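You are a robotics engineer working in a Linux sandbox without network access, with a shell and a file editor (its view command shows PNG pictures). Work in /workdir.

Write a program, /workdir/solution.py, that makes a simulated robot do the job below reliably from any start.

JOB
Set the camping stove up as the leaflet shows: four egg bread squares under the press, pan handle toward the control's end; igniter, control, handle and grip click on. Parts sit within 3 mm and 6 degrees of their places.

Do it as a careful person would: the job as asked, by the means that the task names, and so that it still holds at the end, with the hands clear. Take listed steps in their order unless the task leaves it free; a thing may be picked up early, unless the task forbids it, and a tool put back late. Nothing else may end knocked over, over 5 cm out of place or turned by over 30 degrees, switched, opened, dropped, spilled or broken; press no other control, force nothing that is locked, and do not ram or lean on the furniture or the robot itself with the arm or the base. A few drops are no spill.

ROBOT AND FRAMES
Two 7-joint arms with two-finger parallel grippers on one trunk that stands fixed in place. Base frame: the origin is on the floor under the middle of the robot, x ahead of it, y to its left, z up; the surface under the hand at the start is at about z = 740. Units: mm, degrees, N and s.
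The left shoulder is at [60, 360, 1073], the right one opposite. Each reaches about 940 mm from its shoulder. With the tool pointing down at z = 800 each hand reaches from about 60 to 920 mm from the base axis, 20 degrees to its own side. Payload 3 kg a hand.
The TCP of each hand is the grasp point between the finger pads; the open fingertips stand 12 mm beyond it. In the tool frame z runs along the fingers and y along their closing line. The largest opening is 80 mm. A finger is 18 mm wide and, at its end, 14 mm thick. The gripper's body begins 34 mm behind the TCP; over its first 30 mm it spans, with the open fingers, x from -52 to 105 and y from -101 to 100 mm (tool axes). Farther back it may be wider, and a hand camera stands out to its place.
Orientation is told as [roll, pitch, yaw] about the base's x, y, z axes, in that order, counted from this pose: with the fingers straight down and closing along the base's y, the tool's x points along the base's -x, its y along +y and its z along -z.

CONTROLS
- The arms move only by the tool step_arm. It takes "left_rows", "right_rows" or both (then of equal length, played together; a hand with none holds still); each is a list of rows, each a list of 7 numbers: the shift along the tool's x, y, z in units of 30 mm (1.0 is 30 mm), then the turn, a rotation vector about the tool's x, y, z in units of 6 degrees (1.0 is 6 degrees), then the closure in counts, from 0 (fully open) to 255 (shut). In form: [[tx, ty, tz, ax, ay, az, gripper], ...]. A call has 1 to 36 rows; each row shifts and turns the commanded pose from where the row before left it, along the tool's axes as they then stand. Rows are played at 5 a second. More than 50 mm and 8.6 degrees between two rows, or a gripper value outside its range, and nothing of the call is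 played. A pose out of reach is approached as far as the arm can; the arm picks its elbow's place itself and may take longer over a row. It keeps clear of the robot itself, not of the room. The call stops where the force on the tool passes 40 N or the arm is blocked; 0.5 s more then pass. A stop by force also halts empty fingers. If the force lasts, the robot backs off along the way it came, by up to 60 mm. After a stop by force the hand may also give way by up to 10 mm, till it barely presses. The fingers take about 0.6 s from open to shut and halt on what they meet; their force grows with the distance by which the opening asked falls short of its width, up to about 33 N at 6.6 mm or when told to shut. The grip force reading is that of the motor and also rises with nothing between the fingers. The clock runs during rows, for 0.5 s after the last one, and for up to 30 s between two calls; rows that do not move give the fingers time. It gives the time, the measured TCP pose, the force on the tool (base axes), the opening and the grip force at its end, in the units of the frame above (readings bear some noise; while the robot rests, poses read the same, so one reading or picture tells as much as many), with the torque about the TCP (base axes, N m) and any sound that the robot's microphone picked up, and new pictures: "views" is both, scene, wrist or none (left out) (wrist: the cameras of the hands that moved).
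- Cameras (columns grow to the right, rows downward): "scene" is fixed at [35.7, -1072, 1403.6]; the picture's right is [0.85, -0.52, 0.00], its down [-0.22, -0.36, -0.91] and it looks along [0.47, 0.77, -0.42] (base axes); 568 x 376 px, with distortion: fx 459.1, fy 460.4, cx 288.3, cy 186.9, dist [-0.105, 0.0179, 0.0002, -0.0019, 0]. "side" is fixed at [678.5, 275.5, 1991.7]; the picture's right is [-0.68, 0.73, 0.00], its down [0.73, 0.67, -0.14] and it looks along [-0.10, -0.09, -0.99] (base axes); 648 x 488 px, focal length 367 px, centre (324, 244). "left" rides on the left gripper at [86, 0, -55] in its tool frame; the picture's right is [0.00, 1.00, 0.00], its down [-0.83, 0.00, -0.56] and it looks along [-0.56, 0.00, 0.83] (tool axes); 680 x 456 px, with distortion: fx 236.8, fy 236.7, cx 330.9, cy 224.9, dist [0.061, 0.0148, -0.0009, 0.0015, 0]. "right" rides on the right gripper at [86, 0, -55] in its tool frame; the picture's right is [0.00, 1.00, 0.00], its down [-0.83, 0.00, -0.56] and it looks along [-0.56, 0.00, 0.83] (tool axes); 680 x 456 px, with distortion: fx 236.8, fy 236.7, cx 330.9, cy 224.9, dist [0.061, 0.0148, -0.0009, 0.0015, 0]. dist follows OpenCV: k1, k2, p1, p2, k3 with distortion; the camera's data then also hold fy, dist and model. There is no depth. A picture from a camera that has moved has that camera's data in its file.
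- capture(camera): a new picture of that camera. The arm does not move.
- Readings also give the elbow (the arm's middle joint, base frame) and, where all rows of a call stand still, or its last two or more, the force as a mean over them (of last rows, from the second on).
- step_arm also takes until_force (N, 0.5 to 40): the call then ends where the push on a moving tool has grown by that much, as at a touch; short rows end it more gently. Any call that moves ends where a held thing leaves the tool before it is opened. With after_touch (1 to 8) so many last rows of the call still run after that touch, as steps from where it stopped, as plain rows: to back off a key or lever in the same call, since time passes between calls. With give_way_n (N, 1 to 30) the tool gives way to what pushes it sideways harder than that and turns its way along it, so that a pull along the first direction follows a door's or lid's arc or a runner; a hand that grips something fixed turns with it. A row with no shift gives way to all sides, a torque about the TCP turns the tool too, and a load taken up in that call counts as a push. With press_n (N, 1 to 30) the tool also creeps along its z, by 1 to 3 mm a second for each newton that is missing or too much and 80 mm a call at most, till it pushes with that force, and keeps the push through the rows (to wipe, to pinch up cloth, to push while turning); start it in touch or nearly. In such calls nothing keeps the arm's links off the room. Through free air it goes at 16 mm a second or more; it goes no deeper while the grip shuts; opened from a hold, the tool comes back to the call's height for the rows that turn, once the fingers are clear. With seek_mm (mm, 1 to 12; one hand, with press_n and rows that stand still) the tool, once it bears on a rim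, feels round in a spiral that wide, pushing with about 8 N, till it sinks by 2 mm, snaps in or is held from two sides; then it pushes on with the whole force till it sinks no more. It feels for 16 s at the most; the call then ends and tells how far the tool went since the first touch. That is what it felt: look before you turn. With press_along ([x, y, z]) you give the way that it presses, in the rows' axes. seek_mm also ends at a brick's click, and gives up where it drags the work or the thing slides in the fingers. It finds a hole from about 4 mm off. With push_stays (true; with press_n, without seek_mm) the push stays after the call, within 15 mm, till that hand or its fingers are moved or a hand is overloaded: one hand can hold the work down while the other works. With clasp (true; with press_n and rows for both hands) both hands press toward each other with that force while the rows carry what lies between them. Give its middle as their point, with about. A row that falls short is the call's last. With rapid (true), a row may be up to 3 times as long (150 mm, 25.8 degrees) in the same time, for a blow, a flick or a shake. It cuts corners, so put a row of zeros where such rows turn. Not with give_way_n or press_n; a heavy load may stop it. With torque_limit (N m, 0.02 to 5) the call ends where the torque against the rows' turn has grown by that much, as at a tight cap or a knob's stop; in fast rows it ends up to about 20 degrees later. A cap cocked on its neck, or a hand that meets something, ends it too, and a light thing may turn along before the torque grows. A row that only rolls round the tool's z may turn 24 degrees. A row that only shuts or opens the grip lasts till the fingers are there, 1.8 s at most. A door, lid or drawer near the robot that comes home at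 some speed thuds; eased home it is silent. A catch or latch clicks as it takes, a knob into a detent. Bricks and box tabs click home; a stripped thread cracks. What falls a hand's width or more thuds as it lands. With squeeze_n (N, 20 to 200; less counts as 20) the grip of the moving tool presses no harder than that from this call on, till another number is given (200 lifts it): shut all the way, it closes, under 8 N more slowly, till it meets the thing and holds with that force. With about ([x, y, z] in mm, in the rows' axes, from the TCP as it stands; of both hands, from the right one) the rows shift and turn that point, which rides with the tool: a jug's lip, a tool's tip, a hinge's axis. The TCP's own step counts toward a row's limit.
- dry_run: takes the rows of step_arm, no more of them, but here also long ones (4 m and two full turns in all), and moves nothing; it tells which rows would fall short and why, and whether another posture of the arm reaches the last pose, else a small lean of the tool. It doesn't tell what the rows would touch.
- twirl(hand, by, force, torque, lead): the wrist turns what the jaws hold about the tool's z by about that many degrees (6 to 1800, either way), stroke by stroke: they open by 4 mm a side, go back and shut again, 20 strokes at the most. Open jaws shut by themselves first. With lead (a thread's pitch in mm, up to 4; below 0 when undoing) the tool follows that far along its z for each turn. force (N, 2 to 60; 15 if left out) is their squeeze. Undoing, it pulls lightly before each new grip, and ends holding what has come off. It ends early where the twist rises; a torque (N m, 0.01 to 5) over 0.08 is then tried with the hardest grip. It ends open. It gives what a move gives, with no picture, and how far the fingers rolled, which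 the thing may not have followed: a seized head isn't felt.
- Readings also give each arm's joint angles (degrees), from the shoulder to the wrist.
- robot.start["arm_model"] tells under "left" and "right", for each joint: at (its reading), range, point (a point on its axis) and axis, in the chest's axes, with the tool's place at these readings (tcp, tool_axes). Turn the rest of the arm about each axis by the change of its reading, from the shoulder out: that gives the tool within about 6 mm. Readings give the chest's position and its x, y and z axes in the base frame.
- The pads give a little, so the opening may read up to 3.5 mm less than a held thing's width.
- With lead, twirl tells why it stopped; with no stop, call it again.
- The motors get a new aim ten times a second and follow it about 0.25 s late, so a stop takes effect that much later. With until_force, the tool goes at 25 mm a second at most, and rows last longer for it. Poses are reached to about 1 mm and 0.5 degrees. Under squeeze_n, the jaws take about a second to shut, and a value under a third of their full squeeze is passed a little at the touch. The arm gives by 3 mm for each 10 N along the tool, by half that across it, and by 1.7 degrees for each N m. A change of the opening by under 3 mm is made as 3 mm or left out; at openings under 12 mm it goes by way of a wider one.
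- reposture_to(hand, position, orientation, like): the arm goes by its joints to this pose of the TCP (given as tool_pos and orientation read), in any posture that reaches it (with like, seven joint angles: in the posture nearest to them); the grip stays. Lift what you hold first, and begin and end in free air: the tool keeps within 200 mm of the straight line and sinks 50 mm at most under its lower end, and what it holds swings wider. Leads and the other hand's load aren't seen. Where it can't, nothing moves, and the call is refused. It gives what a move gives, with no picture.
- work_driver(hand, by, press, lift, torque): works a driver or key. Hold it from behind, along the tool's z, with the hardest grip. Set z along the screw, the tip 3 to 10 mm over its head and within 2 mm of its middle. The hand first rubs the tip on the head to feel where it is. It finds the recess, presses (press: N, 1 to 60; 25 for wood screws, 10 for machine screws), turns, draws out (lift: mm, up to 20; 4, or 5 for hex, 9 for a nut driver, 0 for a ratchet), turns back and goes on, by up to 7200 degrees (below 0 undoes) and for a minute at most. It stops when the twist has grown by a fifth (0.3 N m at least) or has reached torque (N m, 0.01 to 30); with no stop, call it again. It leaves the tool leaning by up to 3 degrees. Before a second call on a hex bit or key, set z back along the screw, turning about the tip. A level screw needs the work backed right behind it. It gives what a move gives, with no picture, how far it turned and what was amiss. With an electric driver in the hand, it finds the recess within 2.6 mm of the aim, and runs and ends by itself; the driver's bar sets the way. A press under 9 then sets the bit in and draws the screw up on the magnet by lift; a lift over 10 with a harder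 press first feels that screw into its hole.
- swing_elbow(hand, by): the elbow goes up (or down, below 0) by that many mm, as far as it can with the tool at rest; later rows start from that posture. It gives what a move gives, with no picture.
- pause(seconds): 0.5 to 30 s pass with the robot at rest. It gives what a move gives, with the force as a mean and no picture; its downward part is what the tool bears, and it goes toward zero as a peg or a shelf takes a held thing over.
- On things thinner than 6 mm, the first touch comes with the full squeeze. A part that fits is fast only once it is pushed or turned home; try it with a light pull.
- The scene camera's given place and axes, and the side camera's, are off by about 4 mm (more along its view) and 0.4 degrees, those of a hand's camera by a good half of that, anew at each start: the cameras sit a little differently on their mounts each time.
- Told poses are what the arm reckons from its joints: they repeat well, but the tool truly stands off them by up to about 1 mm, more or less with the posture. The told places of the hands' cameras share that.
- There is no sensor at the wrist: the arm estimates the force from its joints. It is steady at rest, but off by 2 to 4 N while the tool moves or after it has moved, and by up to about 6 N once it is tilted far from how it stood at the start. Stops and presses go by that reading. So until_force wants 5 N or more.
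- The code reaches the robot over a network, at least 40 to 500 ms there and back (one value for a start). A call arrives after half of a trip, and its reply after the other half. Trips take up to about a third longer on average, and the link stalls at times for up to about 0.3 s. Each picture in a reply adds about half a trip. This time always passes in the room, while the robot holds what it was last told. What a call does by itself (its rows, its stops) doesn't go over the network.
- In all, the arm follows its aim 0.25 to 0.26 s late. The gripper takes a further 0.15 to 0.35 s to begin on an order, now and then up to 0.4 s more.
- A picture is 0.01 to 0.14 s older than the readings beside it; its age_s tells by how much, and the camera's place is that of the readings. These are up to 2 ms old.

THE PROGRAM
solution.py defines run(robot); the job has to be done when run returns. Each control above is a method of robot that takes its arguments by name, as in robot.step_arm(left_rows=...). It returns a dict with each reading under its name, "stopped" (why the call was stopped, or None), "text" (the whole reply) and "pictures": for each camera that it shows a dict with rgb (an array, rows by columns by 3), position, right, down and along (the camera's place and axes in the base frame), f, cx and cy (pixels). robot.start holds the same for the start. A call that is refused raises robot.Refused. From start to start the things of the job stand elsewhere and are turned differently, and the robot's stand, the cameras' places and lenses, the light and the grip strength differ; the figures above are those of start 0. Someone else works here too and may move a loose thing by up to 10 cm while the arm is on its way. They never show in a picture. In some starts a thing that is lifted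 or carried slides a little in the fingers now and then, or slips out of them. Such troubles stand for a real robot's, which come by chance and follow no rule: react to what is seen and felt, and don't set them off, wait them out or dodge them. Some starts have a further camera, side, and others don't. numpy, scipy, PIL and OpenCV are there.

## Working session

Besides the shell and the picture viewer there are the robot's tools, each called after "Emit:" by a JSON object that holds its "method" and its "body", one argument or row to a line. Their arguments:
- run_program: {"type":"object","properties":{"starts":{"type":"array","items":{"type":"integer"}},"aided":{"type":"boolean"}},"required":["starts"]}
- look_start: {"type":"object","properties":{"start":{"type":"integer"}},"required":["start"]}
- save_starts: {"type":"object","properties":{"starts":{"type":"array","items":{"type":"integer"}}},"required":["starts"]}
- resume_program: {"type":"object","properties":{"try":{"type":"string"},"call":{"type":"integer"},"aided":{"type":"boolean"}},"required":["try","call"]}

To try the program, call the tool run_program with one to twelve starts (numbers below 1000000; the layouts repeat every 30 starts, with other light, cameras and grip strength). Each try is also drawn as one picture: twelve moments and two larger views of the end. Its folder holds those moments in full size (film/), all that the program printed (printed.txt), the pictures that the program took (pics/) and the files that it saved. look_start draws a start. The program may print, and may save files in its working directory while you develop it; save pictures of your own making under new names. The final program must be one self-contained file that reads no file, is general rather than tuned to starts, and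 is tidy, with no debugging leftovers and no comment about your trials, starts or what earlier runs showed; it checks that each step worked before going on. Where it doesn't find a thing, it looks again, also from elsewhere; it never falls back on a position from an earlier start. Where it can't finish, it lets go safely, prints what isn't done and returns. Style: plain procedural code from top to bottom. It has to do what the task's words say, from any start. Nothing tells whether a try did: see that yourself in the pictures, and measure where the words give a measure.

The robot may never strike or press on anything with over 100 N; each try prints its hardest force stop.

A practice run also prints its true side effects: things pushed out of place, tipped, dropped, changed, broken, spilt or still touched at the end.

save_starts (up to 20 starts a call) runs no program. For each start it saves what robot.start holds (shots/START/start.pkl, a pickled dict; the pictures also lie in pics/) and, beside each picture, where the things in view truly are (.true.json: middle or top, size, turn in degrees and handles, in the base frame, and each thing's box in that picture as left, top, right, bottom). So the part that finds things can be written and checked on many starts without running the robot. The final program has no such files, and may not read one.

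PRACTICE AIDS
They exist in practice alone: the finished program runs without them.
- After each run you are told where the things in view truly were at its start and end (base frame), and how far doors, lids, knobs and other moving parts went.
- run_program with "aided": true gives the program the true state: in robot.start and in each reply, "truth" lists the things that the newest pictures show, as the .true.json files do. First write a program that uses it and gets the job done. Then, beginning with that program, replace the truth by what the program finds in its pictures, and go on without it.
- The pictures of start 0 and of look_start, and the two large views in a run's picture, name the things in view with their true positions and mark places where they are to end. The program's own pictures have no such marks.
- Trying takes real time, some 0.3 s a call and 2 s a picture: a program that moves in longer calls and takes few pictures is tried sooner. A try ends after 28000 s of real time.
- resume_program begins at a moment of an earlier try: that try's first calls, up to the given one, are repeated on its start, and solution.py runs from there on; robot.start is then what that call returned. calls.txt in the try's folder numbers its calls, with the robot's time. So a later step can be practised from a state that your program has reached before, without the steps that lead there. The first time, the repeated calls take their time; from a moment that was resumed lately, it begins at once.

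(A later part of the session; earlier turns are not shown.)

```bash
cd /workdir && cat src/a_shapes.py src/b_look.py
```

```text
"""Sets up the camping stove as its leaflet shows.

The hand cameras find the parts by colour and measure them by their edges. Each grip
and each path is checked against a height map of the table before the arm moves, and
each part is measured again once it is in its place. Units: mm, degrees, N.
"""
import itertools

import cv2
import numpy as np
from scipy.spatial.transform import Rotation

SIDE = {'left': 1, 'right': -1}
DOWN = np.diag([-1.0, 1.0, -1.0])
UP = np.array([0.0, 0.0, 1.0])
LENS = np.array([86.0, 0.0, -55.0])
TABLE = 740.0

# All that the program has learnt about the robot and the room.
W = {}


# ---------------------------------------------------------------- poses

def vec(*values):
    return np.array(values, float)


def turn(rotvec):
    return Rotation.from_rotvec(np.radians(np.asarray(rotvec, float))).as_matrix()


def spin(angle):
    return turn([0, 0, angle])


def wrap(angle, period=360.0):
    return (angle + period / 2) % period - period / 2


def pose(p=(0, 0, 0), R=np.eye(3)):
    T = np.eye(4)
    T[:3, :3], T[:3, 3] = R, p
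    return T


def flat(x, y, z, yaw=0.0):
    return pose((x, y, z), spin(yaw))


def moved(T, shift):
    return pose(T[:3, 3] + shift, T[:3, :3])


def carry(T, points):
    return points @ T[:3, :3].T + T[:3, 3]


def inverse(T):
    return pose(-T[:3, :3].T @ T[:3, 3], T[:3, :3].T)


def heading(v):
    return np.degrees(np.arctan2(v[1], v[0]))


def tilt(T):
    return np.degrees(np.arccos(np.clip(T[2, 2], -1, 1)))


def apart(A, B):
    return np.linalg.norm(A[:2, 3] - B[:2, 3])


def attitude(yaw=0.0, pitch=0.0, roll=0.0):
    """Tool axes. The camera looks toward yaw, and a positive pitch lifts it."""
    return spin(yaw) @ turn([roll, pitch, 0]) @ DOWN


# ---------------------------------------------------------------- shapes of the parts

def block(a, b, r, z0, z1, x=0.0, y=0.0, yaw=0.0, wall=np.inf, flare=0.0, tone=None, edges='t'):
    """A prism with half sizes a and b and corner radius r, narrower by flare at its foot.

    edges names the outlines that show well: top, bottom, inner top, inner underside and sides.
    """
    return dict(a=a, b=b, r=r, z0=z0, z1=z1, at=flat(x, y, 0, yaw), wall=wall, flare=flare,
                tone=tone, edges=edges)


def disc(r, z0, z1, **more):
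    return block(r, r, r, z0, z1, **more)


def radial(r0, r1, width, z0, z1, yaw, **more):
    x, y, _ = spin(yaw) @ vec((r0 + r1) / 2, 0, 0)
    return block((r1 - r0) / 2, width / 2, 0.5, z0, z1, x, y, yaw, **more)


DIAGONALS = (45, 135, 225, 315)
SHAPES = {
    'stove': [block(118, 88, 1, 54, 57.8, tone='grey'), block(120, 90, 5, 0, 54, edges=''),
              disc(49, 57.8, 62.3, x=-30), disc(8, 62, 75, x=-30, tone='brass', edges='ts'),
              disc(3.3, 58, 69.5, x=88, y=-55, edges='ts'), disc(3, 62, 74, x=-30, y=-40, edges=''),
              block(5, 8, 1, 20, 34, x=60, y=97, edges='')],
    'pan': [block(79.7, 79.7, 14, 0, 27, wall=2.5, flare=4, edges='ti'),
            block(75, 75, 10, 0, 3.6, tone='dark', edges=''),
            block(16.5, 11, 0.5, 19.5, 23, x=96.5, tone='grey'), disc(3.3, 23, 33, x=100, edges='')],
    'bowl': [disc(80, 0, 15, wall=3, flare=2.4), disc(77, 0, 2.8, wall=24.6, tone='grey', edges='i')],
    'press': [block(66, 66, 10, 0, 5.3, tone='grey'), disc(11.3, 5.3, 21, edges='ts'), disc(3.3, 21, 34, edges='')],
    'stand': [disc(73.4, 0, 6, wall=7, tone='dark', edges='tbiu')]
    + [radial(35, 73, 4.7, 36, 47, a, tone='dark', edges='tb') for a in DIAGONALS]
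    + [radial(65, 73, 4.7, 6, 36, a, edges='') for a in DIAGONALS],
    'bread': [block(24.1, 24.1, 6, 0, 17.4, tone='yellow')],
    'grip': [disc(17, 21, 25, tone='red'), disc(14, 0, 21, flare=3, edges='b')],
    'ring': [disc(28, 0, 11.2, wall=10.7, tone='brass', edges='tis')],
    'cover': [disc(28, 4.3, 13.2, tone='dark', edges='tbs'), disc(16, 0, 4.3, edges='')],
    'base': [disc(27, 0, 18.2, wall=18.7, tone='grey', edges='ts'), disc(16.4, 18.2, 23.2, wall=8.2, edges='ti')],
    'control': [disc(16.4, 0, 19.5, flare=-0.5, tone='dark', edges='tbs')],
    'handle': [disc(12, 0, 15.2, tone='grey'), block(51.5, 11, 3, 1, 13.8, x=63.5, tone='brown')],
    'igniter': [disc(7, 0, 22, tone='grey', edges='bs'), disc(5, 22, 24, flare=-2), disc(1.1, 24, 30, edges='s')],
}

# After how many degrees a part looks the same again; 0 for a round one.
PERIOD = dict(stove=360, pan=360, bowl=0, press=90, stand=90, bread=90, grip=0, ring=0, cover=0,
              base=0, control=0, handle=360, igniter=0)


def kind(name):
    return name.split()[0]


def beyond(s, q):
    """How far points in a prism's own axes lie outside its top outline."""
    dx, dy = np.abs(q[..., 0]) - s['a'] + s['r'], np.abs(q[..., 1]) - s['b'] + s['r']
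    return np.hypot(np.maximum(dx, 0), np.maximum(dy, 0)) + np.minimum(np.maximum(dx, dy), 0) - s['r']


def inside(name, points, skin=0.0):
    """Which points in the part's frame lie within skin of its material."""
    hit = np.zeros(points.shape[:-1], bool)
    for s in SHAPES[kind(name)]:
        q = carry(inverse(s['at']), points)
        d = beyond(s, q) + s['flare'] * (s['z1'] - q[..., 2]) / (s['z1'] - s['z0'])
        hit |= (d < skin) & (d > -s['wall'] - skin) & (q[..., 2] > s['z0'] - skin) & (q[..., 2] < s['z1'] + skin)
    return hit


def loop(s, z, inset, step):
    """Points and tangents round a prism, inset from its top outline."""
    r = max(s['r'] - inset, 0.1)
    a, b = s['a'] - s['r'], s['b'] - s['r']
    points, tangents = [], []
    for k, (u, v) in enumerate([(a, b), (b, a)] * 2):
        length = 2 * v + np.pi * r / 2
        n = max(round(length / step), 1)
        t = (np.arange(n) + 0.5) * length / n
        angle = np.maximum(t - 2 * v, 0) / r
        R = s['at'][:3, :3] @ spin(90 * k)
        points.append(np.c_[u + r * np.cos(angle), np.minimum(t - v, v) + r * np.sin(angle), 0 * t + z] @ R.T)
        tangents.append(np.c_[-np.sin(angle), np.cos(angle), 0 * t] @ R.T)
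    return np.vstack(points) + s['at'][:3, 3], np.vstack(tangents)


def radius(name):
    return max(np.linalg.norm(s['at'][:2, 3]) + np.hypot(s['a'] - s['r'], s['b'] - s['r']) + s['r']
               for s in SHAPES[kind(name)])


def height(name):
    return max(s['z1'] for s in SHAPES[kind(name)])


def outline(name, eye):
    """Points and tangents on the part's edges, in its frame, as seen from eye."""
    step = 1.5 + radius(name) / 22
    lines = []
    for s in SHAPES[kind(name)]:
        for edge, z, inset in (('t', s['z1'], 0), ('b', s['z0'], s['flare']),
                               ('i', s['z1'], s['wall']), ('u', s['z0'], s['wall'])):
            if edge in s['edges']:
                lines.append(loop(s, z, inset, step))
        towards = eye - s['at'][:3, 3]
        if 's' in s['edges'] and np.hypot(*towards[:2]) > 1.5 * s['r']:
            z = np.arange(s['z0'] + 1.5, s['z1'] - 1, min(step, 2.5))
            for side in (-1, 1):
                angle = heading(towards) + side * np.degrees(np.arccos(s['r'] / np.hypot(*towards[:2])))
                slant = UP + spin(angle) @ vec(s['flare'] / (s['z1'] - s['z0']), 0, 0)
                top = s['at'][:3, 3] + spin(angle) @ vec(s['r'], 0, s['z1'])
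                lines.append((top + (z - s['z1'])[:, None] * slant, np.tile(slant, (len(z), 1))))
    return np.vstack([p for p, _ in lines]), np.vstack([t for _, t in lines])


def hull(name, step=4.0):
    """Points all over the part's outside, in its frame."""
    points = []
    for s in SHAPES[kind(name)]:
        for f in np.linspace(0, 1, int((s['z1'] - s['z0']) / step) + 2):
            points.append(loop(s, s['z1'] + f * (s['z0'] - s['z1']), f * s['flare'], step)[0])
    return np.vstack(points)


# ---------------------------------------------------------------- pictures

# Edges of a finger as the hand camera sees them: tool x, y outward from the pad's face, z.
FINGER_EDGES = np.array([
    [(8.97, 14.17, 9.17), (8.28, -0.23, 9.25)], [(9.06, 9.16, 8.58), (8.87, 9.4, -6.26)],
    [(8.8, 7.68, -6.75), (-8.41, 7.86, -6.34)], [(-8.41, 7.86, -6.34), (-8.75, 0.5, -5.66)],
    [(8.97, 14.17, 9.17), (8.77, 14.42, -6.59)], [(8.78, 16.07, -6.8), (10.45, 25.13, -22.98)],
    [(10.45, 25.13, -22.98), (10.18, 25.36, -29.11)], [(-8.41, 7.86, -6.34), (-10.35, 16.22, -20.71)],
    [(10.07, 11.74, -23.18), (10.61, 11.29, -31.45)], [(10.22, 16.51, -23.2), (10.07, 11.74, -23.18)]])
FINGER_SHIFT = vec(0.3, 0.0, 0.0)

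# The boxes that hold a finger: x, y outward from the pad's face, z.
FINGER_BOXES = [((-9, 9), (0, 14.4), (-7, 12)), ((-10.5, 10.5), (7, 20), (-15, -7)),
                ((-10.5, 10.5), (11, 26), (-34, -15))]


def project(view, points):
    """Pixels of points; those behind the lens or far to its side land outside the picture."""
    q = (points - view['at'][:3, 3]) @ view['at'][:3, :3]
    depth = np.maximum(q[..., 2], 1e-3)
    x, y = np.clip(q[..., 0] / depth, -3, 3), np.clip(q[..., 1] / depth, -3, 3)
    k1, k2, p1, p2 = view['dist'][:4]
    r2 = x * x + y * y
    k = 1 + r2 * (k1 + k2 * r2)
    return np.stack([view['f'] * (x * k + 2 * p1 * x * y + p2 * (r2 + 2 * x * x)) + view['cx'],
                     view['fy'] * (y * k + p1 * (r2 + 2 * y * y) + 2 * p2 * x * y) + view['cy']], -1)


def sample(image, pixels, smooth=cv2.INTER_LINEAR):
    shape = pixels.shape[:-1]
    grid = np.ascontiguousarray(pixels, np.float32).reshape(-1, shape[-1], 2)
    return cv2.remap(image, grid, None, smooth).reshape(shape + image.shape[2:])


def finger_corners(gap, side):
    return [np.array([(x, side * (gap / 2 + y), z) for x, y, z in itertools.product(*box)])
            for box in FINGER_BOXES]


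def make_view(picture, hand, at_tool, gap):
    """A hand camera's picture with its true place and a mask of what the fingers leave free."""
    view = {key: picture[key] for key in ('f', 'fy', 'cx', 'cy', 'dist')}
    view.update(at=at_tool @ W['lens'][hand], tool=at_tool, hand=hand, rgb=picture['rgb'], slopes={})
    view['soft'] = cv2.GaussianBlur(picture['rgb'].astype(np.float32), (0, 0), 0.6) + 25
    view['frame'] = np.zeros(picture['rgb'].shape[:2], np.float32)
    view['frame'][4:-20, 4:-4] = 1
    view['free'] = view['frame'].copy()
    for side in (-1, 1):
        for corners in finger_corners(gap, side):
            rim = cv2.convexHull(project(view, carry(at_tool, corners)).round().astype(np.int32))
            cv2.fillConvexPoly(view['free'], rim, 0)
    view['free'] = cv2.erode(view['free'], np.ones((7, 7)))
    return view


def slopes(view, blur):
    """The products of the colour gradients, from which an edge of any direction can be read."""
    if blur not in view['slopes']:
        soft = np.log(cv2.GaussianBlur(view['soft'], (0, 0), blur))
        gx, gy = (cv2.Sobel(soft, -1, *order) * (blur + 0.5) / 8 for order in ((1, 0), (0, 1)))
        view['slopes'][blur] = np.dstack([(gx * gx).sum(2), (gx * gy).sum(2), (gy * gy).sum(2)])
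    return view['slopes'][blur]


def hidden(points, eye, things):
    """Which points the things, given as (name, pose), hide from eye."""
    rays = eye - points
    rays /= np.linalg.norm(rays, axis=1, keepdims=True)
    trail = points[:, None] + np.geomspace(1.2, 110, 26)[:, None] * rays[:, None]
    hit = np.zeros(len(points), bool)
    for name, T in things:
        local = carry(inverse(T), trail)
        near = (np.abs(local[..., :2]).max(-1) < radius(name)) & (local[..., 2] < height(name))
        solid = np.zeros(near.shape, bool)
        solid[near] = inside(name, local[near], -0.25)
        hit |= solid.any(1)
    return hit


def in_sight(view, points):
    pixels = project(view, points)[None]
    ahead_of_fingers = carry(inverse(view['tool']), points)[:, 0] > 11
    return np.where(ahead_of_fingers, sample(view['frame'], pixels)[0], sample(view['free'], pixels)[0]) > 0.9


def visible_edges(name, T, view, others=()):
    eye = view['at'][:3, 3]
    points, tangents = outline(name, carry(inverse(T), eye))
    points, tangents = carry(T, points), tangents @ T[:3, :3].T
    shown = in_sight(view, points)
    shown[shown] = ~hidden(points[shown], eye, [(name, T), *others])
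    return points[shown], tangents[shown]


# ---------------------------------------------------------------- fitting a shape to edges

def nudges(steps, pivot):
    """Rigid motions from rows of shifts and turns in the pivot's axes."""
    D = np.tile(np.eye(4), (len(steps), 1, 1))
    D[:, :3, :3], D[:, :3, 3] = turn(steps[:, 3:]), steps[:, :3]
    return pivot @ D @ inverse(pivot)


def trace(view, edges, D):
    """Pixels and unit normals of the edge points under each of the motions D."""
    points, tangents = edges
    R = D[:, :3, :3].transpose(0, 2, 1)
    placed = points @ R + D[:, None, :3, 3]
    pixels = project(view, placed)
    along = project(view, placed + 0.3 * tangents @ R) - pixels
    along /= np.linalg.norm(along, axis=-1, keepdims=True) + 1e-9
    return pixels, along[..., ::-1] * [-1, 1]


def edge_strength(view, edges, D, blur):
    """For each motion and point, from 0 to 1, how well the picture has an edge of that direction."""
    pixels, n = trace(view, edges, D)
    xx, xy, yy = np.moveaxis(sample(slopes(view, blur), pixels), -1, 0)
    across = np.maximum(xx * n[..., 0] ** 2 + 2 * xy * n[..., 0] * n[..., 1] + yy * n[..., 1] ** 2, 0)
    across, along = np.sqrt(across), np.sqrt(np.maximum(xx + yy - across, 0))
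    return np.maximum(across - 2 * along, 0) / (across + 0.06)


def nearest_edges(view, pixels, normals, reach):
    """How far along its normal the strongest edge near each pixel lies, and whether there is one."""
    steps = np.arange(-reach - 1, reach + 1.01, 0.5)
    profile = sample(view['soft'], pixels[:, None] + steps[:, None] * normals[:, None], cv2.INTER_CUBIC)
    slope = np.linalg.norm(profile[:, 2:] - profile[:, :-2], axis=2)
    best = 1 + np.argmax(slope[:, 1:-1], 1)
    a, b, c = (slope[np.arange(len(best)), best + k] for k in (-1, 0, 1))
    fraction = np.clip(0.5 * (a - c) / np.minimum(a - 2 * b + c, -1e-6), -1, 1)
    return steps[best + 1] + 0.5 * fraction, (b >= a) & (b >= c) & (b > 0.03 * profile.mean((1, 2)))


def search_edges(pairs, pivot, span, tries):
    """The motion within span that lays the edges best on the pictures, found from coarse to fine."""
    rng = np.random.default_rng(0)
    pairs = [(view, (p[::len(p) // 50 + 1], t[::len(p) // 50 + 1])) for view, (p, t) in pairs]
    scales = [view['f'] / np.linalg.norm(p.mean(0) - view['at'][:3, 3]) for view, (p, _) in pairs]
    lever = np.radians(max(np.linalg.norm(p - pivot[:3, 3], axis=1).max() for _, (p, _) in pairs))
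    extent = span * np.repeat([1, lever], 3)
    pitch = max((np.prod(np.maximum(2 * extent, 1)[span > 0]) / tries) ** (1 / np.count_nonzero(span)), 0.5)
    steps = rng.uniform(-1, 1, (tries, 6)) * span
    steps[0] = 0
    for _ in range(4):
        score = 0
        for (view, edges), scale in zip(pairs, scales):
            blur = float(np.clip(2 ** np.round(np.log2(0.5 * pitch * scale)), 1, 4))
            score = score + edge_strength(view, edges, nudges(steps, pivot), blur).sum(1)
        leaders = steps[np.argsort(-score)[:12]]
        spread = np.minimum(span / 2, 0.6 * pitch / np.repeat([1, lever], 3))
        steps = np.vstack([leaders, np.repeat(leaders, 20, 0) + rng.normal(size=(240, 6)) * spread])
        steps = np.clip(steps, -span, span)
        pitch *= 0.55
    return leaders[0]


def polish_edges(pairs, pivot, span, step):
    """Least squares from step on, to a fraction of a pixel; span acts as a loose prior."""
    free = np.flatnonzero(span)
    step = step.copy()
    for reach in (2.5, 2, 1.5, 1.5, 1.5):
        D = nudges(np.vstack([step, step + 1e-3 * np.eye(6)[free]]), pivot)
        H, g = np.diag(1 / span[free] ** 2), -step[free] / span[free] ** 2
        for view, edges in pairs:
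            pixels, normals = trace(view, edges, D)
            miss, found = nearest_edges(view, pixels[0], normals[0], reach)
            J = ((pixels[1:] - pixels[0]) * normals[0]).sum(-1) / 1e-3
            weight = found / (1 + (miss / (0.4 * reach)) ** 2)
            H, g = H + (J * weight) @ J.T, g + (J * weight) @ miss
        step[free] += np.linalg.solve(H, g)
    return step


def fit(name, T, views, span, pivot=None, others=(), tries=500):
    """The pose near T that fits the views best, and the share of its edges that they confirm.

    span limits the shifts and turns along the axes of pivot, by default the room's at the part.
    """
    pivot = pose(T[:3, 3]) if pivot is None else pivot
    span = np.array(span, float)
    for coarse in (True, False):
        pairs = [(view, visible_edges(name, T, view, others)) for view in views]
        pairs = [pair for pair in pairs if len(pair[1][0]) >= 12]
        if not pairs:
            return T, 0.0
        step = search_edges(pairs, pivot, span, tries) if coarse else polish_edges(pairs, pivot, span, np.zeros(6))
        D = nudges(step[None], pivot)
        T = D[0] @ T
    return T, float(np.concatenate([edge_strength(view, edges, D, 1.0)[0] for view, edges in pairs]).mean())


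def calibrate(hand, picture, at_tool, gap):
    """Finds how the hand camera really sits on its mount, from where it sees the fingers."""
    W['lens'][hand] = inverse(at_tool) @ pose(picture['position'],
                                              np.c_[picture['right'], picture['down'], picture['along']])
    view = make_view(picture, hand, at_tool, gap)
    ends = np.vstack([(FINGER_EDGES + FINGER_SHIFT + [0, gap / 2, 0]) * [1, side, 1] for side in (-1, 1)])
    along = ends[:, 1] - ends[:, 0]
    points = ends[:, :1] + np.linspace(0.15, 0.85, 8)[:, None] * along[:, None]
    tangents = np.repeat(along / np.linalg.norm(along, axis=1, keepdims=True), 8, 0)
    pairs = [(view, (carry(at_tool, points.reshape(-1, 3)), tangents @ at_tool[:3, :3].T))]
    step = search_edges(pairs, view['at'], vec(6, 6, 12, 0, 0, 0), 8000)
    step = polish_edges(pairs, view['at'], vec(6, 6, 12, 0.4, 0.4, 0.4), step)
    W['lens'][hand] = W['lens'][hand] @ inverse(nudges(step[None], np.eye(4))[0])
```

```bash
cd /workdir && cat src/c_find.py src/d_arm.py
```

```text
# ---------------------------------------------------------------- finding the parts on the table

CELL = 2.5
MAP_X, MAP_Y = np.arange(150, 1150, CELL), np.arange(-800, 800, CELL)
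MAP = np.stack(np.broadcast_arrays(MAP_X[:, None], MAP_Y, 0.0), -1).astype(np.float32)
COUNT = dict.fromkeys(SHAPES, 1) | dict(bread=4)
LYING = pose((-12, 0, 7), turn([0, 90, 0]))
LEAFLET_LEAN = 0.65


def cell_of(points):
    i = np.clip((points[..., 0] - MAP_X[0]) / CELL + 0.5, 0, len(MAP_X) - 1).astype(int)
    j = np.clip((points[..., 1] - MAP_Y[0]) / CELL + 0.5, 0, len(MAP_Y) - 1).astype(int)
    return i, j


def brush(size):
    n = 2 * round(size / CELL) + 1
    return cv2.getStructuringElement(cv2.MORPH_ELLIPSE, (n, n))


def ramp(value, start, end):
    return np.clip((value - start) / (end - start), 0, 1)


def add_tones(view):
    """Grades each pixel from 0 to 1 for each tone, with the bare table's colour as the reference."""
    log = np.log(cv2.GaussianBlur(view['rgb'].astype(np.float32), (0, 0), 1.0) + 6)
    colour = np.dstack([log[..., 0] - log[..., 1], log[..., 1] - log[..., 2], log.mean(2)])
    table = (MAP[::6, ::6] + TABLE * UP).reshape(-1, 3)
    table = table[in_sight(view, table) & (np.linalg.norm(table - view['at'][:3, 3], axis=1) < 520)]
    seen = sample(colour, project(view, table)[None])[0]
    warm = seen[(seen[:, 0] > 0.13) & (seen[:, 0] < 0.5)]
    red, yellow, light = np.moveaxis(colour - np.median(warm if len(warm) > 20 else seen, 0), -1, 0)
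    not_green = ramp(red, -0.5, -0.38)
    view['tones'] = dict(
        grey=ramp(red, -0.1, -0.18) * ramp(yellow, 0.05, -0.08) * ramp(light, -0.6, -0.1) * not_green,
        dark=ramp(red, -0.03, -0.14) * ramp(yellow, 0.2, 0) * ramp(light, 0.25, -0.25) * not_green,
        yellow=ramp(red, -0.04, -0.11) * ramp(yellow, 0.05, 0.2) * not_green,
        brass=ramp(yellow, 0.3, 0.5) * ramp(red, -0.14, -0.07) * ramp(red, 0.35, 0.2),
        red=ramp(red, 0.35, 0.6),
        brown=ramp(red - 0.3 * yellow, 0.05, 0.12) * ramp(red, 0.5, 0.3),
        wood=ramp(abs(red - 0.3 * yellow), 0.12, 0.08) * ramp(abs(yellow), 0.42, 0.32) * ramp(red, -0.17, -0.12))
    view['planes'] = {}


def plane(view, z):
    """The pixel of each map cell at height z, and how much this view counts there."""
    z = round(z / 4) * 4
    if z not in view['planes']:
        points = MAP[::2, ::2] + z * UP
        pixels = cv2.resize(project(view, points).astype(np.float32), MAP.shape[1::-1])
        reach = np.linalg.norm(MAP + z * UP - view['at'][:3, 3], axis=-1)
        view['planes'][z] = pixels, (sample(view['free'], pixels) * (300 / reach) ** 6).astype(np.float32)
    return view['planes'][z]


def tone_map(views, tone, z):
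    total, weights = 0, 0.002
    for view in views:
        pixels, weight = plane(view, z)
        total, weights = total + sample(view['tones'][tone], pixels) * weight, weights + weight
    return total / weights


def relief(name, T):
    """The part's top surface as a height map over the table."""
    top = np.zeros(MAP.shape[:2], np.float32)
    for s in SHAPES[kind(name)]:
        if tilt(T) > 10:
            rim = carry(T, np.vstack([loop(s, z, 0, 3)[0] for z in (s['z0'], s['z1'])]))
            patch = cv2.fillConvexPoly(0 * top, cv2.convexHull(np.int32(np.transpose(cell_of(rim)[::-1]))), 1)
            top = np.maximum(top, patch * rim[:, 2].max())
            continue
        (i0, i1), (j0, j1) = cell_of(T[:3, 3] + radius(name) * vec(-1.1, 1.1)[:, None])
        d = beyond(s, carry(inverse(T @ s['at']), MAP[i0:i1, j0:j1] + T[2, 3] * UP))
        top[i0:i1, j0:j1] = np.maximum(top[i0:i1, j0:j1], ((d < 0.5) & (d > -s['wall'] - 0.5)) * (T[2, 3] + s['z1']))
    return top


def tone_kernels(name, yaw):
    """For each tone and height of the part, a kernel: that tone on the part, and not round it."""
    n = int((radius(name) + 12) / CELL)
    grid = np.stack(np.broadcast_arrays(np.arange(-n, n + 1)[:, None], np.arange(-n, n + 1), 0), -1) * CELL
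    shape = [block(12, 7, 1, 0, 8, tone='grey')] if name == 'igniter' else SHAPES[name]
    areas, near = {}, np.full(grid.shape[:2], np.inf)
    for s in shape:
        d = beyond(s, carry(inverse(flat(0, 0, 0, yaw) @ s['at']), grid))
        d = np.maximum(d, -s['wall'] - d)
        near = np.minimum(near, d)
        if s['tone']:
            areas[s['tone'], s['z1']] = areas.get((s['tone'], s['z1']), False) | (d < 0)
    around = (near > 4) & (near < 12)
    share = {key: area.sum() ** 0.25 for key, area in areas.items()}
    return {key: (area / area.sum() - around / around.sum()) * share[key] / sum(share.values())
            for key, area in areas.items()}


def candidates(name, views, allowed, floor, number):
    """The places where the part's tones fit best, as (score, pose)."""
    period = 180 if name == 'igniter' else PERIOD[name]
    yaws = np.arange(0, max(period, 1), 6 if radius(name) > 60 else 15)
    maps, best, best_yaw = {}, np.zeros(allowed.shape, np.float32), np.zeros(allowed.shape)
    for yaw in yaws:
        score = 0
        for (tone, z), kernel in tone_kernels(name, yaw).items():
            if (tone, z) not in maps:
                maps[tone, z] = tone_map(views, tone, floor + z)
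            score = score + cv2.filter2D(maps[tone, z], -1, kernel.astype(np.float32))
        best_yaw[score > best] = yaw
        best = np.maximum(best, score)
    best *= allowed
    found = []
    for _ in range(number):
        i, j = np.unravel_index(np.argmax(best), best.shape)
        if best[i, j] < 0.1:
            break
        found.append((best[i, j], flat(MAP_X[i], MAP_Y[j], floor, best_yaw[i, j])))
        cv2.circle(best, (int(j), int(i)), round(max(0.4 * radius(name), 14) / CELL), 0, -1)
    return found


def best_views(views, T, number=4):
    place = T[None, :3, 3] + 10 * UP
    worth = [(0.3 + in_sight(view, place)[0]) * (sample(view['frame'], project(view, place)[None])[0, 0] + 0.1)
             / np.linalg.norm(place - view['at'][:3, 3]) for view in views]
    return [views[k] for k in np.argsort(worth)[::-1][:number]]


def locate(name, views, allowed, others, number=1, floor=TABLE):
    """Up to number poses of a part in the views, the most convincing first."""
    results = []
    for score, T in candidates(name, views, allowed, floor, number + 3):
        if name == 'igniter':
            guesses = [T @ flat(0, 0, 0, yaw) @ LYING for yaw in (0, 180)] + [T]
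        else:
            guesses = [T @ flat(0, 0, 0, yaw) for yaw in ((0, 180) if name == 'stove' else (0,))]
        fits = []
        for guess in guesses:
            turns = 20 if tilt(guess) > 45 else 9 if PERIOD[name] else 0
            fits.append(fit(name, guess, best_views(views, T), (6, 6, 0, 0, 0, turns), others=others, tries=250))
        T, support = max(fits, key=lambda f: f[1])
        results.append((score * support, support, T))
    results.sort(key=lambda r: -r[0])
    chosen = []
    for merit, support, T in results:
        if merit > 0.07 and support > 0.22 and all(apart(T, other) > radius(name) for other in chosen):
            chosen.append(T)
    return chosen[:number]


def silhouettes(view, things):
    mask = np.zeros(view['free'].shape, np.float32)
    for name, T in things:
        pixels = project(view, carry(T, hull(name, 8)))
        if np.abs(pixels).max() < 3000:
            cv2.fillConvexPoly(mask, cv2.convexHull(pixels.round().astype(np.int32)), 1)
    return cv2.dilate(mask, np.ones((7, 7)))


def bare_table(views):
    """Where any view shows the table's wood."""
    bare = np.zeros(MAP.shape[:2], np.uint8)
    for view in views:
        pixels, weight = plane(view, TABLE)
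        wood = np.uint8((sample(view['tones']['wood'], pixels) > 0.5) & (weight > 0.004))
        bare |= cv2.morphologyEx(wood, cv2.MORPH_OPEN, brush(3))
    return bare


def map_walls(views):
    """The heights of the walls and of the leaflets, which lean back from the edge of the bare table."""
    bare = cv2.morphologyEx(bare_table(views), cv2.MORPH_OPEN, brush(10))
    _, labels, stats, _ = cv2.connectedComponentsWithStats(bare)
    bare = (labels > 0) & (stats[labels, cv2.CC_STAT_AREA] * CELL ** 2 > 6000)
    rear, left = MAP_X[bare.sum(1) > 12].max(), MAP_Y[bare.sum(0) > 40].max()
    far = np.where(bare, MAP_X[:, None], 0).max(0)
    screened = (far < rear - 120) & (MAP_Y < left - 250)
    foot = np.median(far[screened & (np.abs(MAP_Y) < 200)]) if screened[np.abs(MAP_Y) < 200].any() else rear
    screened = np.uint8((far < foot + 30) & (MAP_Y < left - 250))[None]
    screened = cv2.morphologyEx(screened, cv2.MORPH_OPEN, np.ones((1, 50), np.uint8))[0]
    room = TABLE + np.clip((MAP[..., 0] - foot) / LEAFLET_LEAN, 0, 285) * screened
    room[(MAP[..., 0] > rear) | (MAP[..., 1] > left)] = 3000
    return room.astype(np.float32)


def map_clutter(views, walls, things):
    """The heights of things that are no part of the job: whatever no view shows to be empty."""
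    shown = np.zeros(MAP.shape[:2])
    for view in views:
        pixels, weight = plane(view, TABLE)
        shown += (weight > 0.01) * (1 - sample(silhouettes(view, things), pixels))
    taken = np.uint8((shown > 0.9) & (bare_table(views) == 0) & (walls <= TABLE) & (MAP[..., 0] > 330))
    for name, T in things:
        taken &= cv2.dilate(relief(name, T), brush(6)) == 0
    taken = cv2.morphologyEx(taken, cv2.MORPH_OPEN, brush(5)) > 0
    points, top = MAP[taken], np.full(taken.sum(), TABLE + 90.0)
    for z in TABLE + np.arange(85, 0, -5):
        for view in views if len(points) else ():
            pixels = project(view, points + z * UP)[:, None]
            wood = cv2.erode(view['tones']['wood'], np.ones((3, 3))) * view['free']
            top[sample(wood, pixels)[:, 0] > 0.5] = z
    labels = cv2.connectedComponents(np.uint8(taken))[1][taken]
    for label in np.unique(labels):
        top[labels == label] = np.minimum(top[labels == label], np.percentile(top[labels == label], 30) + 20)
    clutter = np.full(MAP.shape[:2], TABLE, np.float32)
    clutter[taken] = top
    return clutter


def open_table(walls, things):
    """The cells where the middle of a further part can lie."""
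    top = walls
    for name, T in things:
        top = np.maximum(top, cv2.morphologyEx(relief(name, T), cv2.MORPH_CLOSE, brush(1)))
    return cv2.dilate(top, brush(6)) <= TABLE


# ---------------------------------------------------------------- reach and clearance

UPPER_ARM, FOREARM, ELBOW_KINK, WRIST_OFFSET, TOOL_LENGTH = 326.6, 392.8, np.radians(12.1), 88.0, 206.9
LEVELS = vec(0, 2.5, 5, 7.5, 12.5, 20, 32.5, 50, 65, 80)

# Balls that hold the hand (tool x, y, z, radius), and the radii of those along the arm.
HAND_BALLS = np.array([(0, y, -64, 40) for y in (-72, -36, 0, 36, 72)]
                      + [(-34, 0, -62, 26), (92, 0, -60, 26), (55, 0, -82, 24), (0, -18, -10, 26), (0, 18, -10, 26)]
                      + [(0, 0, -135, 50), (0, 0, -175, 50), (60, 0, -140, 32)], float)
ARM_RADII = vec(50, 65, 65, 65, 65, 65, 80)


def unit(v):
    return v / (np.linalg.norm(v, axis=-1, keepdims=True) + 1e-9)


def dot(a, b):
    return (a * b).sum(-1, keepdims=True)


def spread(T, points):
    """The points under each of the poses T."""
    return points @ T[:, :3, :3].transpose(0, 2, 1) + T[:, None, :3, 3]


def posture(hand, T):
    """For tool poses, elbow up: the margin to the arm's limits, the last joint's angle and balls along the arm."""
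    shoulder, z = W['shoulder'][hand], T[:, :3, 2]
    hub = T[:, :3, 3] - TOOL_LENGTH * z
    axis = unit(unit((hub - shoulder) * [1, 1, 0]) - 0.6 * UP)
    for _ in range(10):
        outward = unit(axis - dot(axis, z) * z)
        wrist = hub - WRIST_OFFSET * outward
        span = np.linalg.norm(wrist - shoulder, axis=1, keepdims=True)
        level = unit((wrist - shoulder) * [1, 1, 0])
        bend = np.arccos(np.clip((FOREARM ** 2 + span ** 2 - UPPER_ARM ** 2) / (2 * FOREARM * span), -1, 1))
        slope = np.arcsin((wrist - shoulder)[:, 2:] / span) - bend
        axis = unit(axis + np.cos(slope - ELBOW_KINK) * level + np.sin(slope - ELBOW_KINK) * UP)
    forearm = FOREARM * (np.cos(slope) * level + np.sin(slope) * UP)
    hinge = unit(np.cross(axis, z))
    twist, flex = (np.degrees(np.arccos(np.clip(c, -1, 1))) for c in (dot(hinge, np.cross(UP, level)), dot(axis, z)))
    roll = SIDE[hand] * np.degrees(np.arctan2(-dot(outward, T[:, :3, 1]), -dot(outward, T[:, :3, 0])))
    roll = wrap(roll + 45) - 45
    margin = np.hstack([UPPER_ARM + FOREARM - 2 - span, span - 230, 110 - twist, flex - 16, 160 - flex,
                        158 - abs(roll + 45)]).min(1)
    links = [hub - 20 * z, wrist - 60 * hinge, wrist + 60 * hinge] + [wrist - f * forearm for f in (0.2, 0.45, 0.7, 1)]
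    return margin, roll[:, 0], np.stack(links, 1)


def arm_balls(hand, T):
    centres = np.concatenate([spread(T, HAND_BALLS[:, :3]), posture(hand, T)[2]], 1)
    return centres, np.r_[HAND_BALLS[:, 3], ARM_RADII]


def arms_apart(hand, T, other):
    """How far the arm at each of the poses T stays from the other arm, whose tool is at other."""
    (mine, radii), (others, _) = arm_balls(hand, T), arm_balls(partner(hand), other[None])
    return (np.linalg.norm(mine[:, :, None] - others[0], axis=-1) - radii[:, None] - radii).min((1, 2))


def box_skin(box, step):
    axes = [np.linspace(lo, hi, int(np.ceil((hi - lo) / step)) + 1) for lo, hi in box]
    points = np.array(list(itertools.product(*axes)))
    return points[((points == points.min(0)) | (points == points.max(0))).any(1) & (points[:, 2] > points[:, 2].min())]


def body_points():
    shell = box_skin(((-20, 20), (-102, 102), (-106, -34)), 10)
    shell[:, 0] *= 1 + 0.6 * ramp(shell[:, 2], -34, -75)
    shell = shell[(shell[:, 2] > -62) | (np.abs(shell[:, 1]) > 95) | (shell[:, 2] < -95)]
    wrist = [loop(disc(45, 0, 0), z, 0, 18)[0] for z in (-110, -135, -160, -185)]
    return np.vstack([shell, *wrist, box_skin(((-52, -28), (-13, 13), (-84, -43)), 10),
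                      box_skin(((75, 109), (-12, 12), (-80, -48)), 10),
                      box_skin(((28, 75), (-8, 8), (-90, -72)), 18), box_skin(((45, 90), (-25, 25), (-170, -118)), 26)])


def finger_points(narrow, wide):
    """Points on the space that the fingers sweep between two openings."""
    one = np.vstack([box_skin((x, (narrow / 2 + y[0], wide / 2 + y[1]), z), 6 if z[1] > 0 else 11)
                     for x, y, z in FINGER_BOXES])
    return np.vstack([one, one * [1, -1, 1]])


BODY = body_points()


def obstacles(things, skip=()):
    """The height map of the room and the things, widened by each of LEVELS."""
    top = W['room']
    for name, T in things.items():
        if name not in skip:
            top = np.maximum(top, relief(name, T))
    maps = [top]
    for k in range(1, len(LEVELS)):
        maps.append(cv2.dilate(top, brush(LEVELS[k])) if LEVELS[k] < 25
                    else cv2.dilate(maps[-1], brush(LEVELS[k] - LEVELS[k - 1])))
    return np.dstack(maps)


def clearance(heights, points, depth=7, upward=1):
    """How far points stay from the obstacles; upward scales what a gap above a surface counts."""
    above = upward * (points[..., 2:].astype(np.float32) - heights[(*cell_of(points), slice(depth))])
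    return np.maximum(above, np.float32([-1e9, *LEVELS[:depth - 1]])).min(-1)


def rooms(hand, T, heights, fingers):
    """For each tool pose: the margins of the joints, the arm's links, the hand's body and the fingers."""
    result = np.full((len(T), 4), -1.0)
    result[:, 0], _, links = posture(hand, T)
    result[:, 1] = (clearance(heights, links, len(LEVELS)) - ARM_RADII).min(1)
    for part in np.array_split(np.flatnonzero((result[:, :2] >= 0).all(1)), len(T) // 200 + 1):
        result[part, 2] = clearance(heights, spread(T[part], BODY)).min(1)
        result[part, 3] = clearance(heights, spread(T[part], fingers), 6, 3).min(1)
    return result


# ---------------------------------------------------------------- moving

def partner(hand):
    return 'left' if hand == 'right' else 'right'


def tool(hand):
    angles = W['last'][hand + '_orientation']
    return pose(W['last'][hand + '_tool_pos'], Rotation.from_euler('xyz', angles, degrees=True).as_matrix() @ DOWN)


def opening(hand):
    return W['last'][hand + '_finger_gap']


def state_of(hand, T):
    """A tool pose as position, lean and yaw, with the yaw wound the way that the last joint allows."""
    axis = np.cross(-UP, T[:3, 2])
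    lean = unit(axis) * np.degrees(np.arctan2(np.linalg.norm(axis), -T[2, 2]))
    yaw = heading((turn(-lean) @ T[:3, :3] @ DOWN)[:, 0])
    near = SIDE[hand] * posture(hand, T[None])[1][0] + heading(T[:3, 3] - W['shoulder'][hand])
    return np.r_[T[:3, 3], lean[:2], near + wrap(yaw - near)]


def poses_of(states):
    T = np.tile(np.eye(4), (len(states), 1, 1))
    T[:, :3, :3] = turn(np.c_[states[:, 3:5], 0 * states[:, 5]]) @ turn(states[:, 5:] * UP) @ DOWN
    T[:, :3, 3] = states[:, :3]
    return T


def between(states, pace):
    """Evenly spaced states through the given ones, one for each row."""
    steps = [states[0][None]]
    for a, b in zip(states, states[1:]):
        n = int(np.ceil(max(np.linalg.norm((b - a)[:3]) / pace, np.linalg.norm((b - a)[3:]) / 7.5)))
        steps.append(np.linspace(a, b, n + 1)[1:])
    return np.vstack(steps)


def send(hand, rows, **options):
    """Plays rows and returns why the arm stopped, if it did."""
    for k in range(0, len(rows), 36):
        batch = [[*map(float, row), W['closure'][hand]] for row in rows[k:k + 36]]
        try:
            W['last'] = W['robot'].step_arm(**{hand + '_rows': batch}, **options)
        except W['robot'].Refused as refusal:
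            raise RuntimeError(f'a move was refused: {refusal}')
        W['clicked'] |= 'snap' in str(W['last'].get('heard'))
        if W['last']['stopped']:
            if 'left the tool' in W['last']['stopped']:
                W['load'] = None
                raise RuntimeError('the part slipped out of the fingers')
            return W['last']['stopped']
    return None


def follow(hand, states, pace=28, **options):
    T = poses_of(between([state_of(hand, tool(hand)), *states], pace))
    steps = np.linalg.inv(T[:-1]) @ T[1:]
    if not len(steps):
        return None
    turns = Rotation.from_matrix(steps[:, :3, :3]).as_rotvec(degrees=True)
    stop = send(hand, np.vstack([np.c_[steps[:, :3, 3] / 30, turns / 6], np.zeros(6)]), **options)
    if stop and 'until_force' not in options:
        raise RuntimeError(f'the {hand} arm was stopped: {stop}')
    return stop


def move(hand, *stops, pace=28, **options):
    """Moves the tool in straight lines through the given poses."""
    return follow(hand, [state_of(hand, T) for T in stops], pace, **options)


def rest(hand, rows=1, **options):
    return send(hand, np.zeros((rows, 6)), **options)


def set_gap(hand, gap):
    W['closure'][hand] = int(round(255 * (1 - min(gap, 80) / 80)))
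    rest(hand)


def routes(hand, start, end):
    """Ways from one state to another, the plainest first: up, across and down."""
    middle = (start + end) / 2
    home = vec(560, 140 * SIDE[hand], 0, 0, 0, 0)
    for z in max(start[2], end[2]) + vec(0, 30, 70, 120, 180):
        a, b = (np.r_[s[:2], z, s[3:]] for s in (start, end))
        yield [a, b]
        for pull in (0, 0.5, 1):
            spot = np.r_[middle[:2] + pull * (home - middle)[:2], z, 0, 0]
            yield [a, np.r_[spot, middle[5]], b]
            yield [a, np.r_[spot, start[5]], np.r_[spot, end[5]], b]


def travel(hand, target, load=None):
    """Takes the tool to target along a way that is free for the arm, the hand and the points load."""
    start, end = state_of(hand, tool(hand)), state_of(hand, target)
    heights, fingers = obstacles(W['things']), finger_points(opening(hand), opening(hand))
    best, best_room = None, 0
    for way in routes(hand, start, end):
        T = poses_of(between(way, 15))
        joints, links, body, tips = rooms(hand, T, heights, fingers).T
        room = min(body.min(), tips.min(), arms_apart(hand, T, tool(partner(hand))).min(),
                   99 if load is None else clearance(heights, spread(T, load)).min())
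        if joints.min() > -2 and links.min() >= 0 and room > best_room:
            best, best_room = way, room
        if best_room >= 20:
            break
    if best_room < 5:
        raise RuntimeError(f'there is no free way for the {hand} hand')
    follow(hand, [*best, end])


def parking(hand):
    return pose((340, 380 * SIDE[hand], 1020), attitude())


def park(hand):
    if np.linalg.norm(tool(hand) - parking(hand)) > 20:
        travel(hand, parking(hand))


def look(hand):
    W['last'] = W['last'] | {key: value for key, value in W['robot'].capture(camera=hand).items() if key != 'stopped'}
    return make_view(W['last']['pictures'][hand], hand, tool(hand), opening(hand))
```

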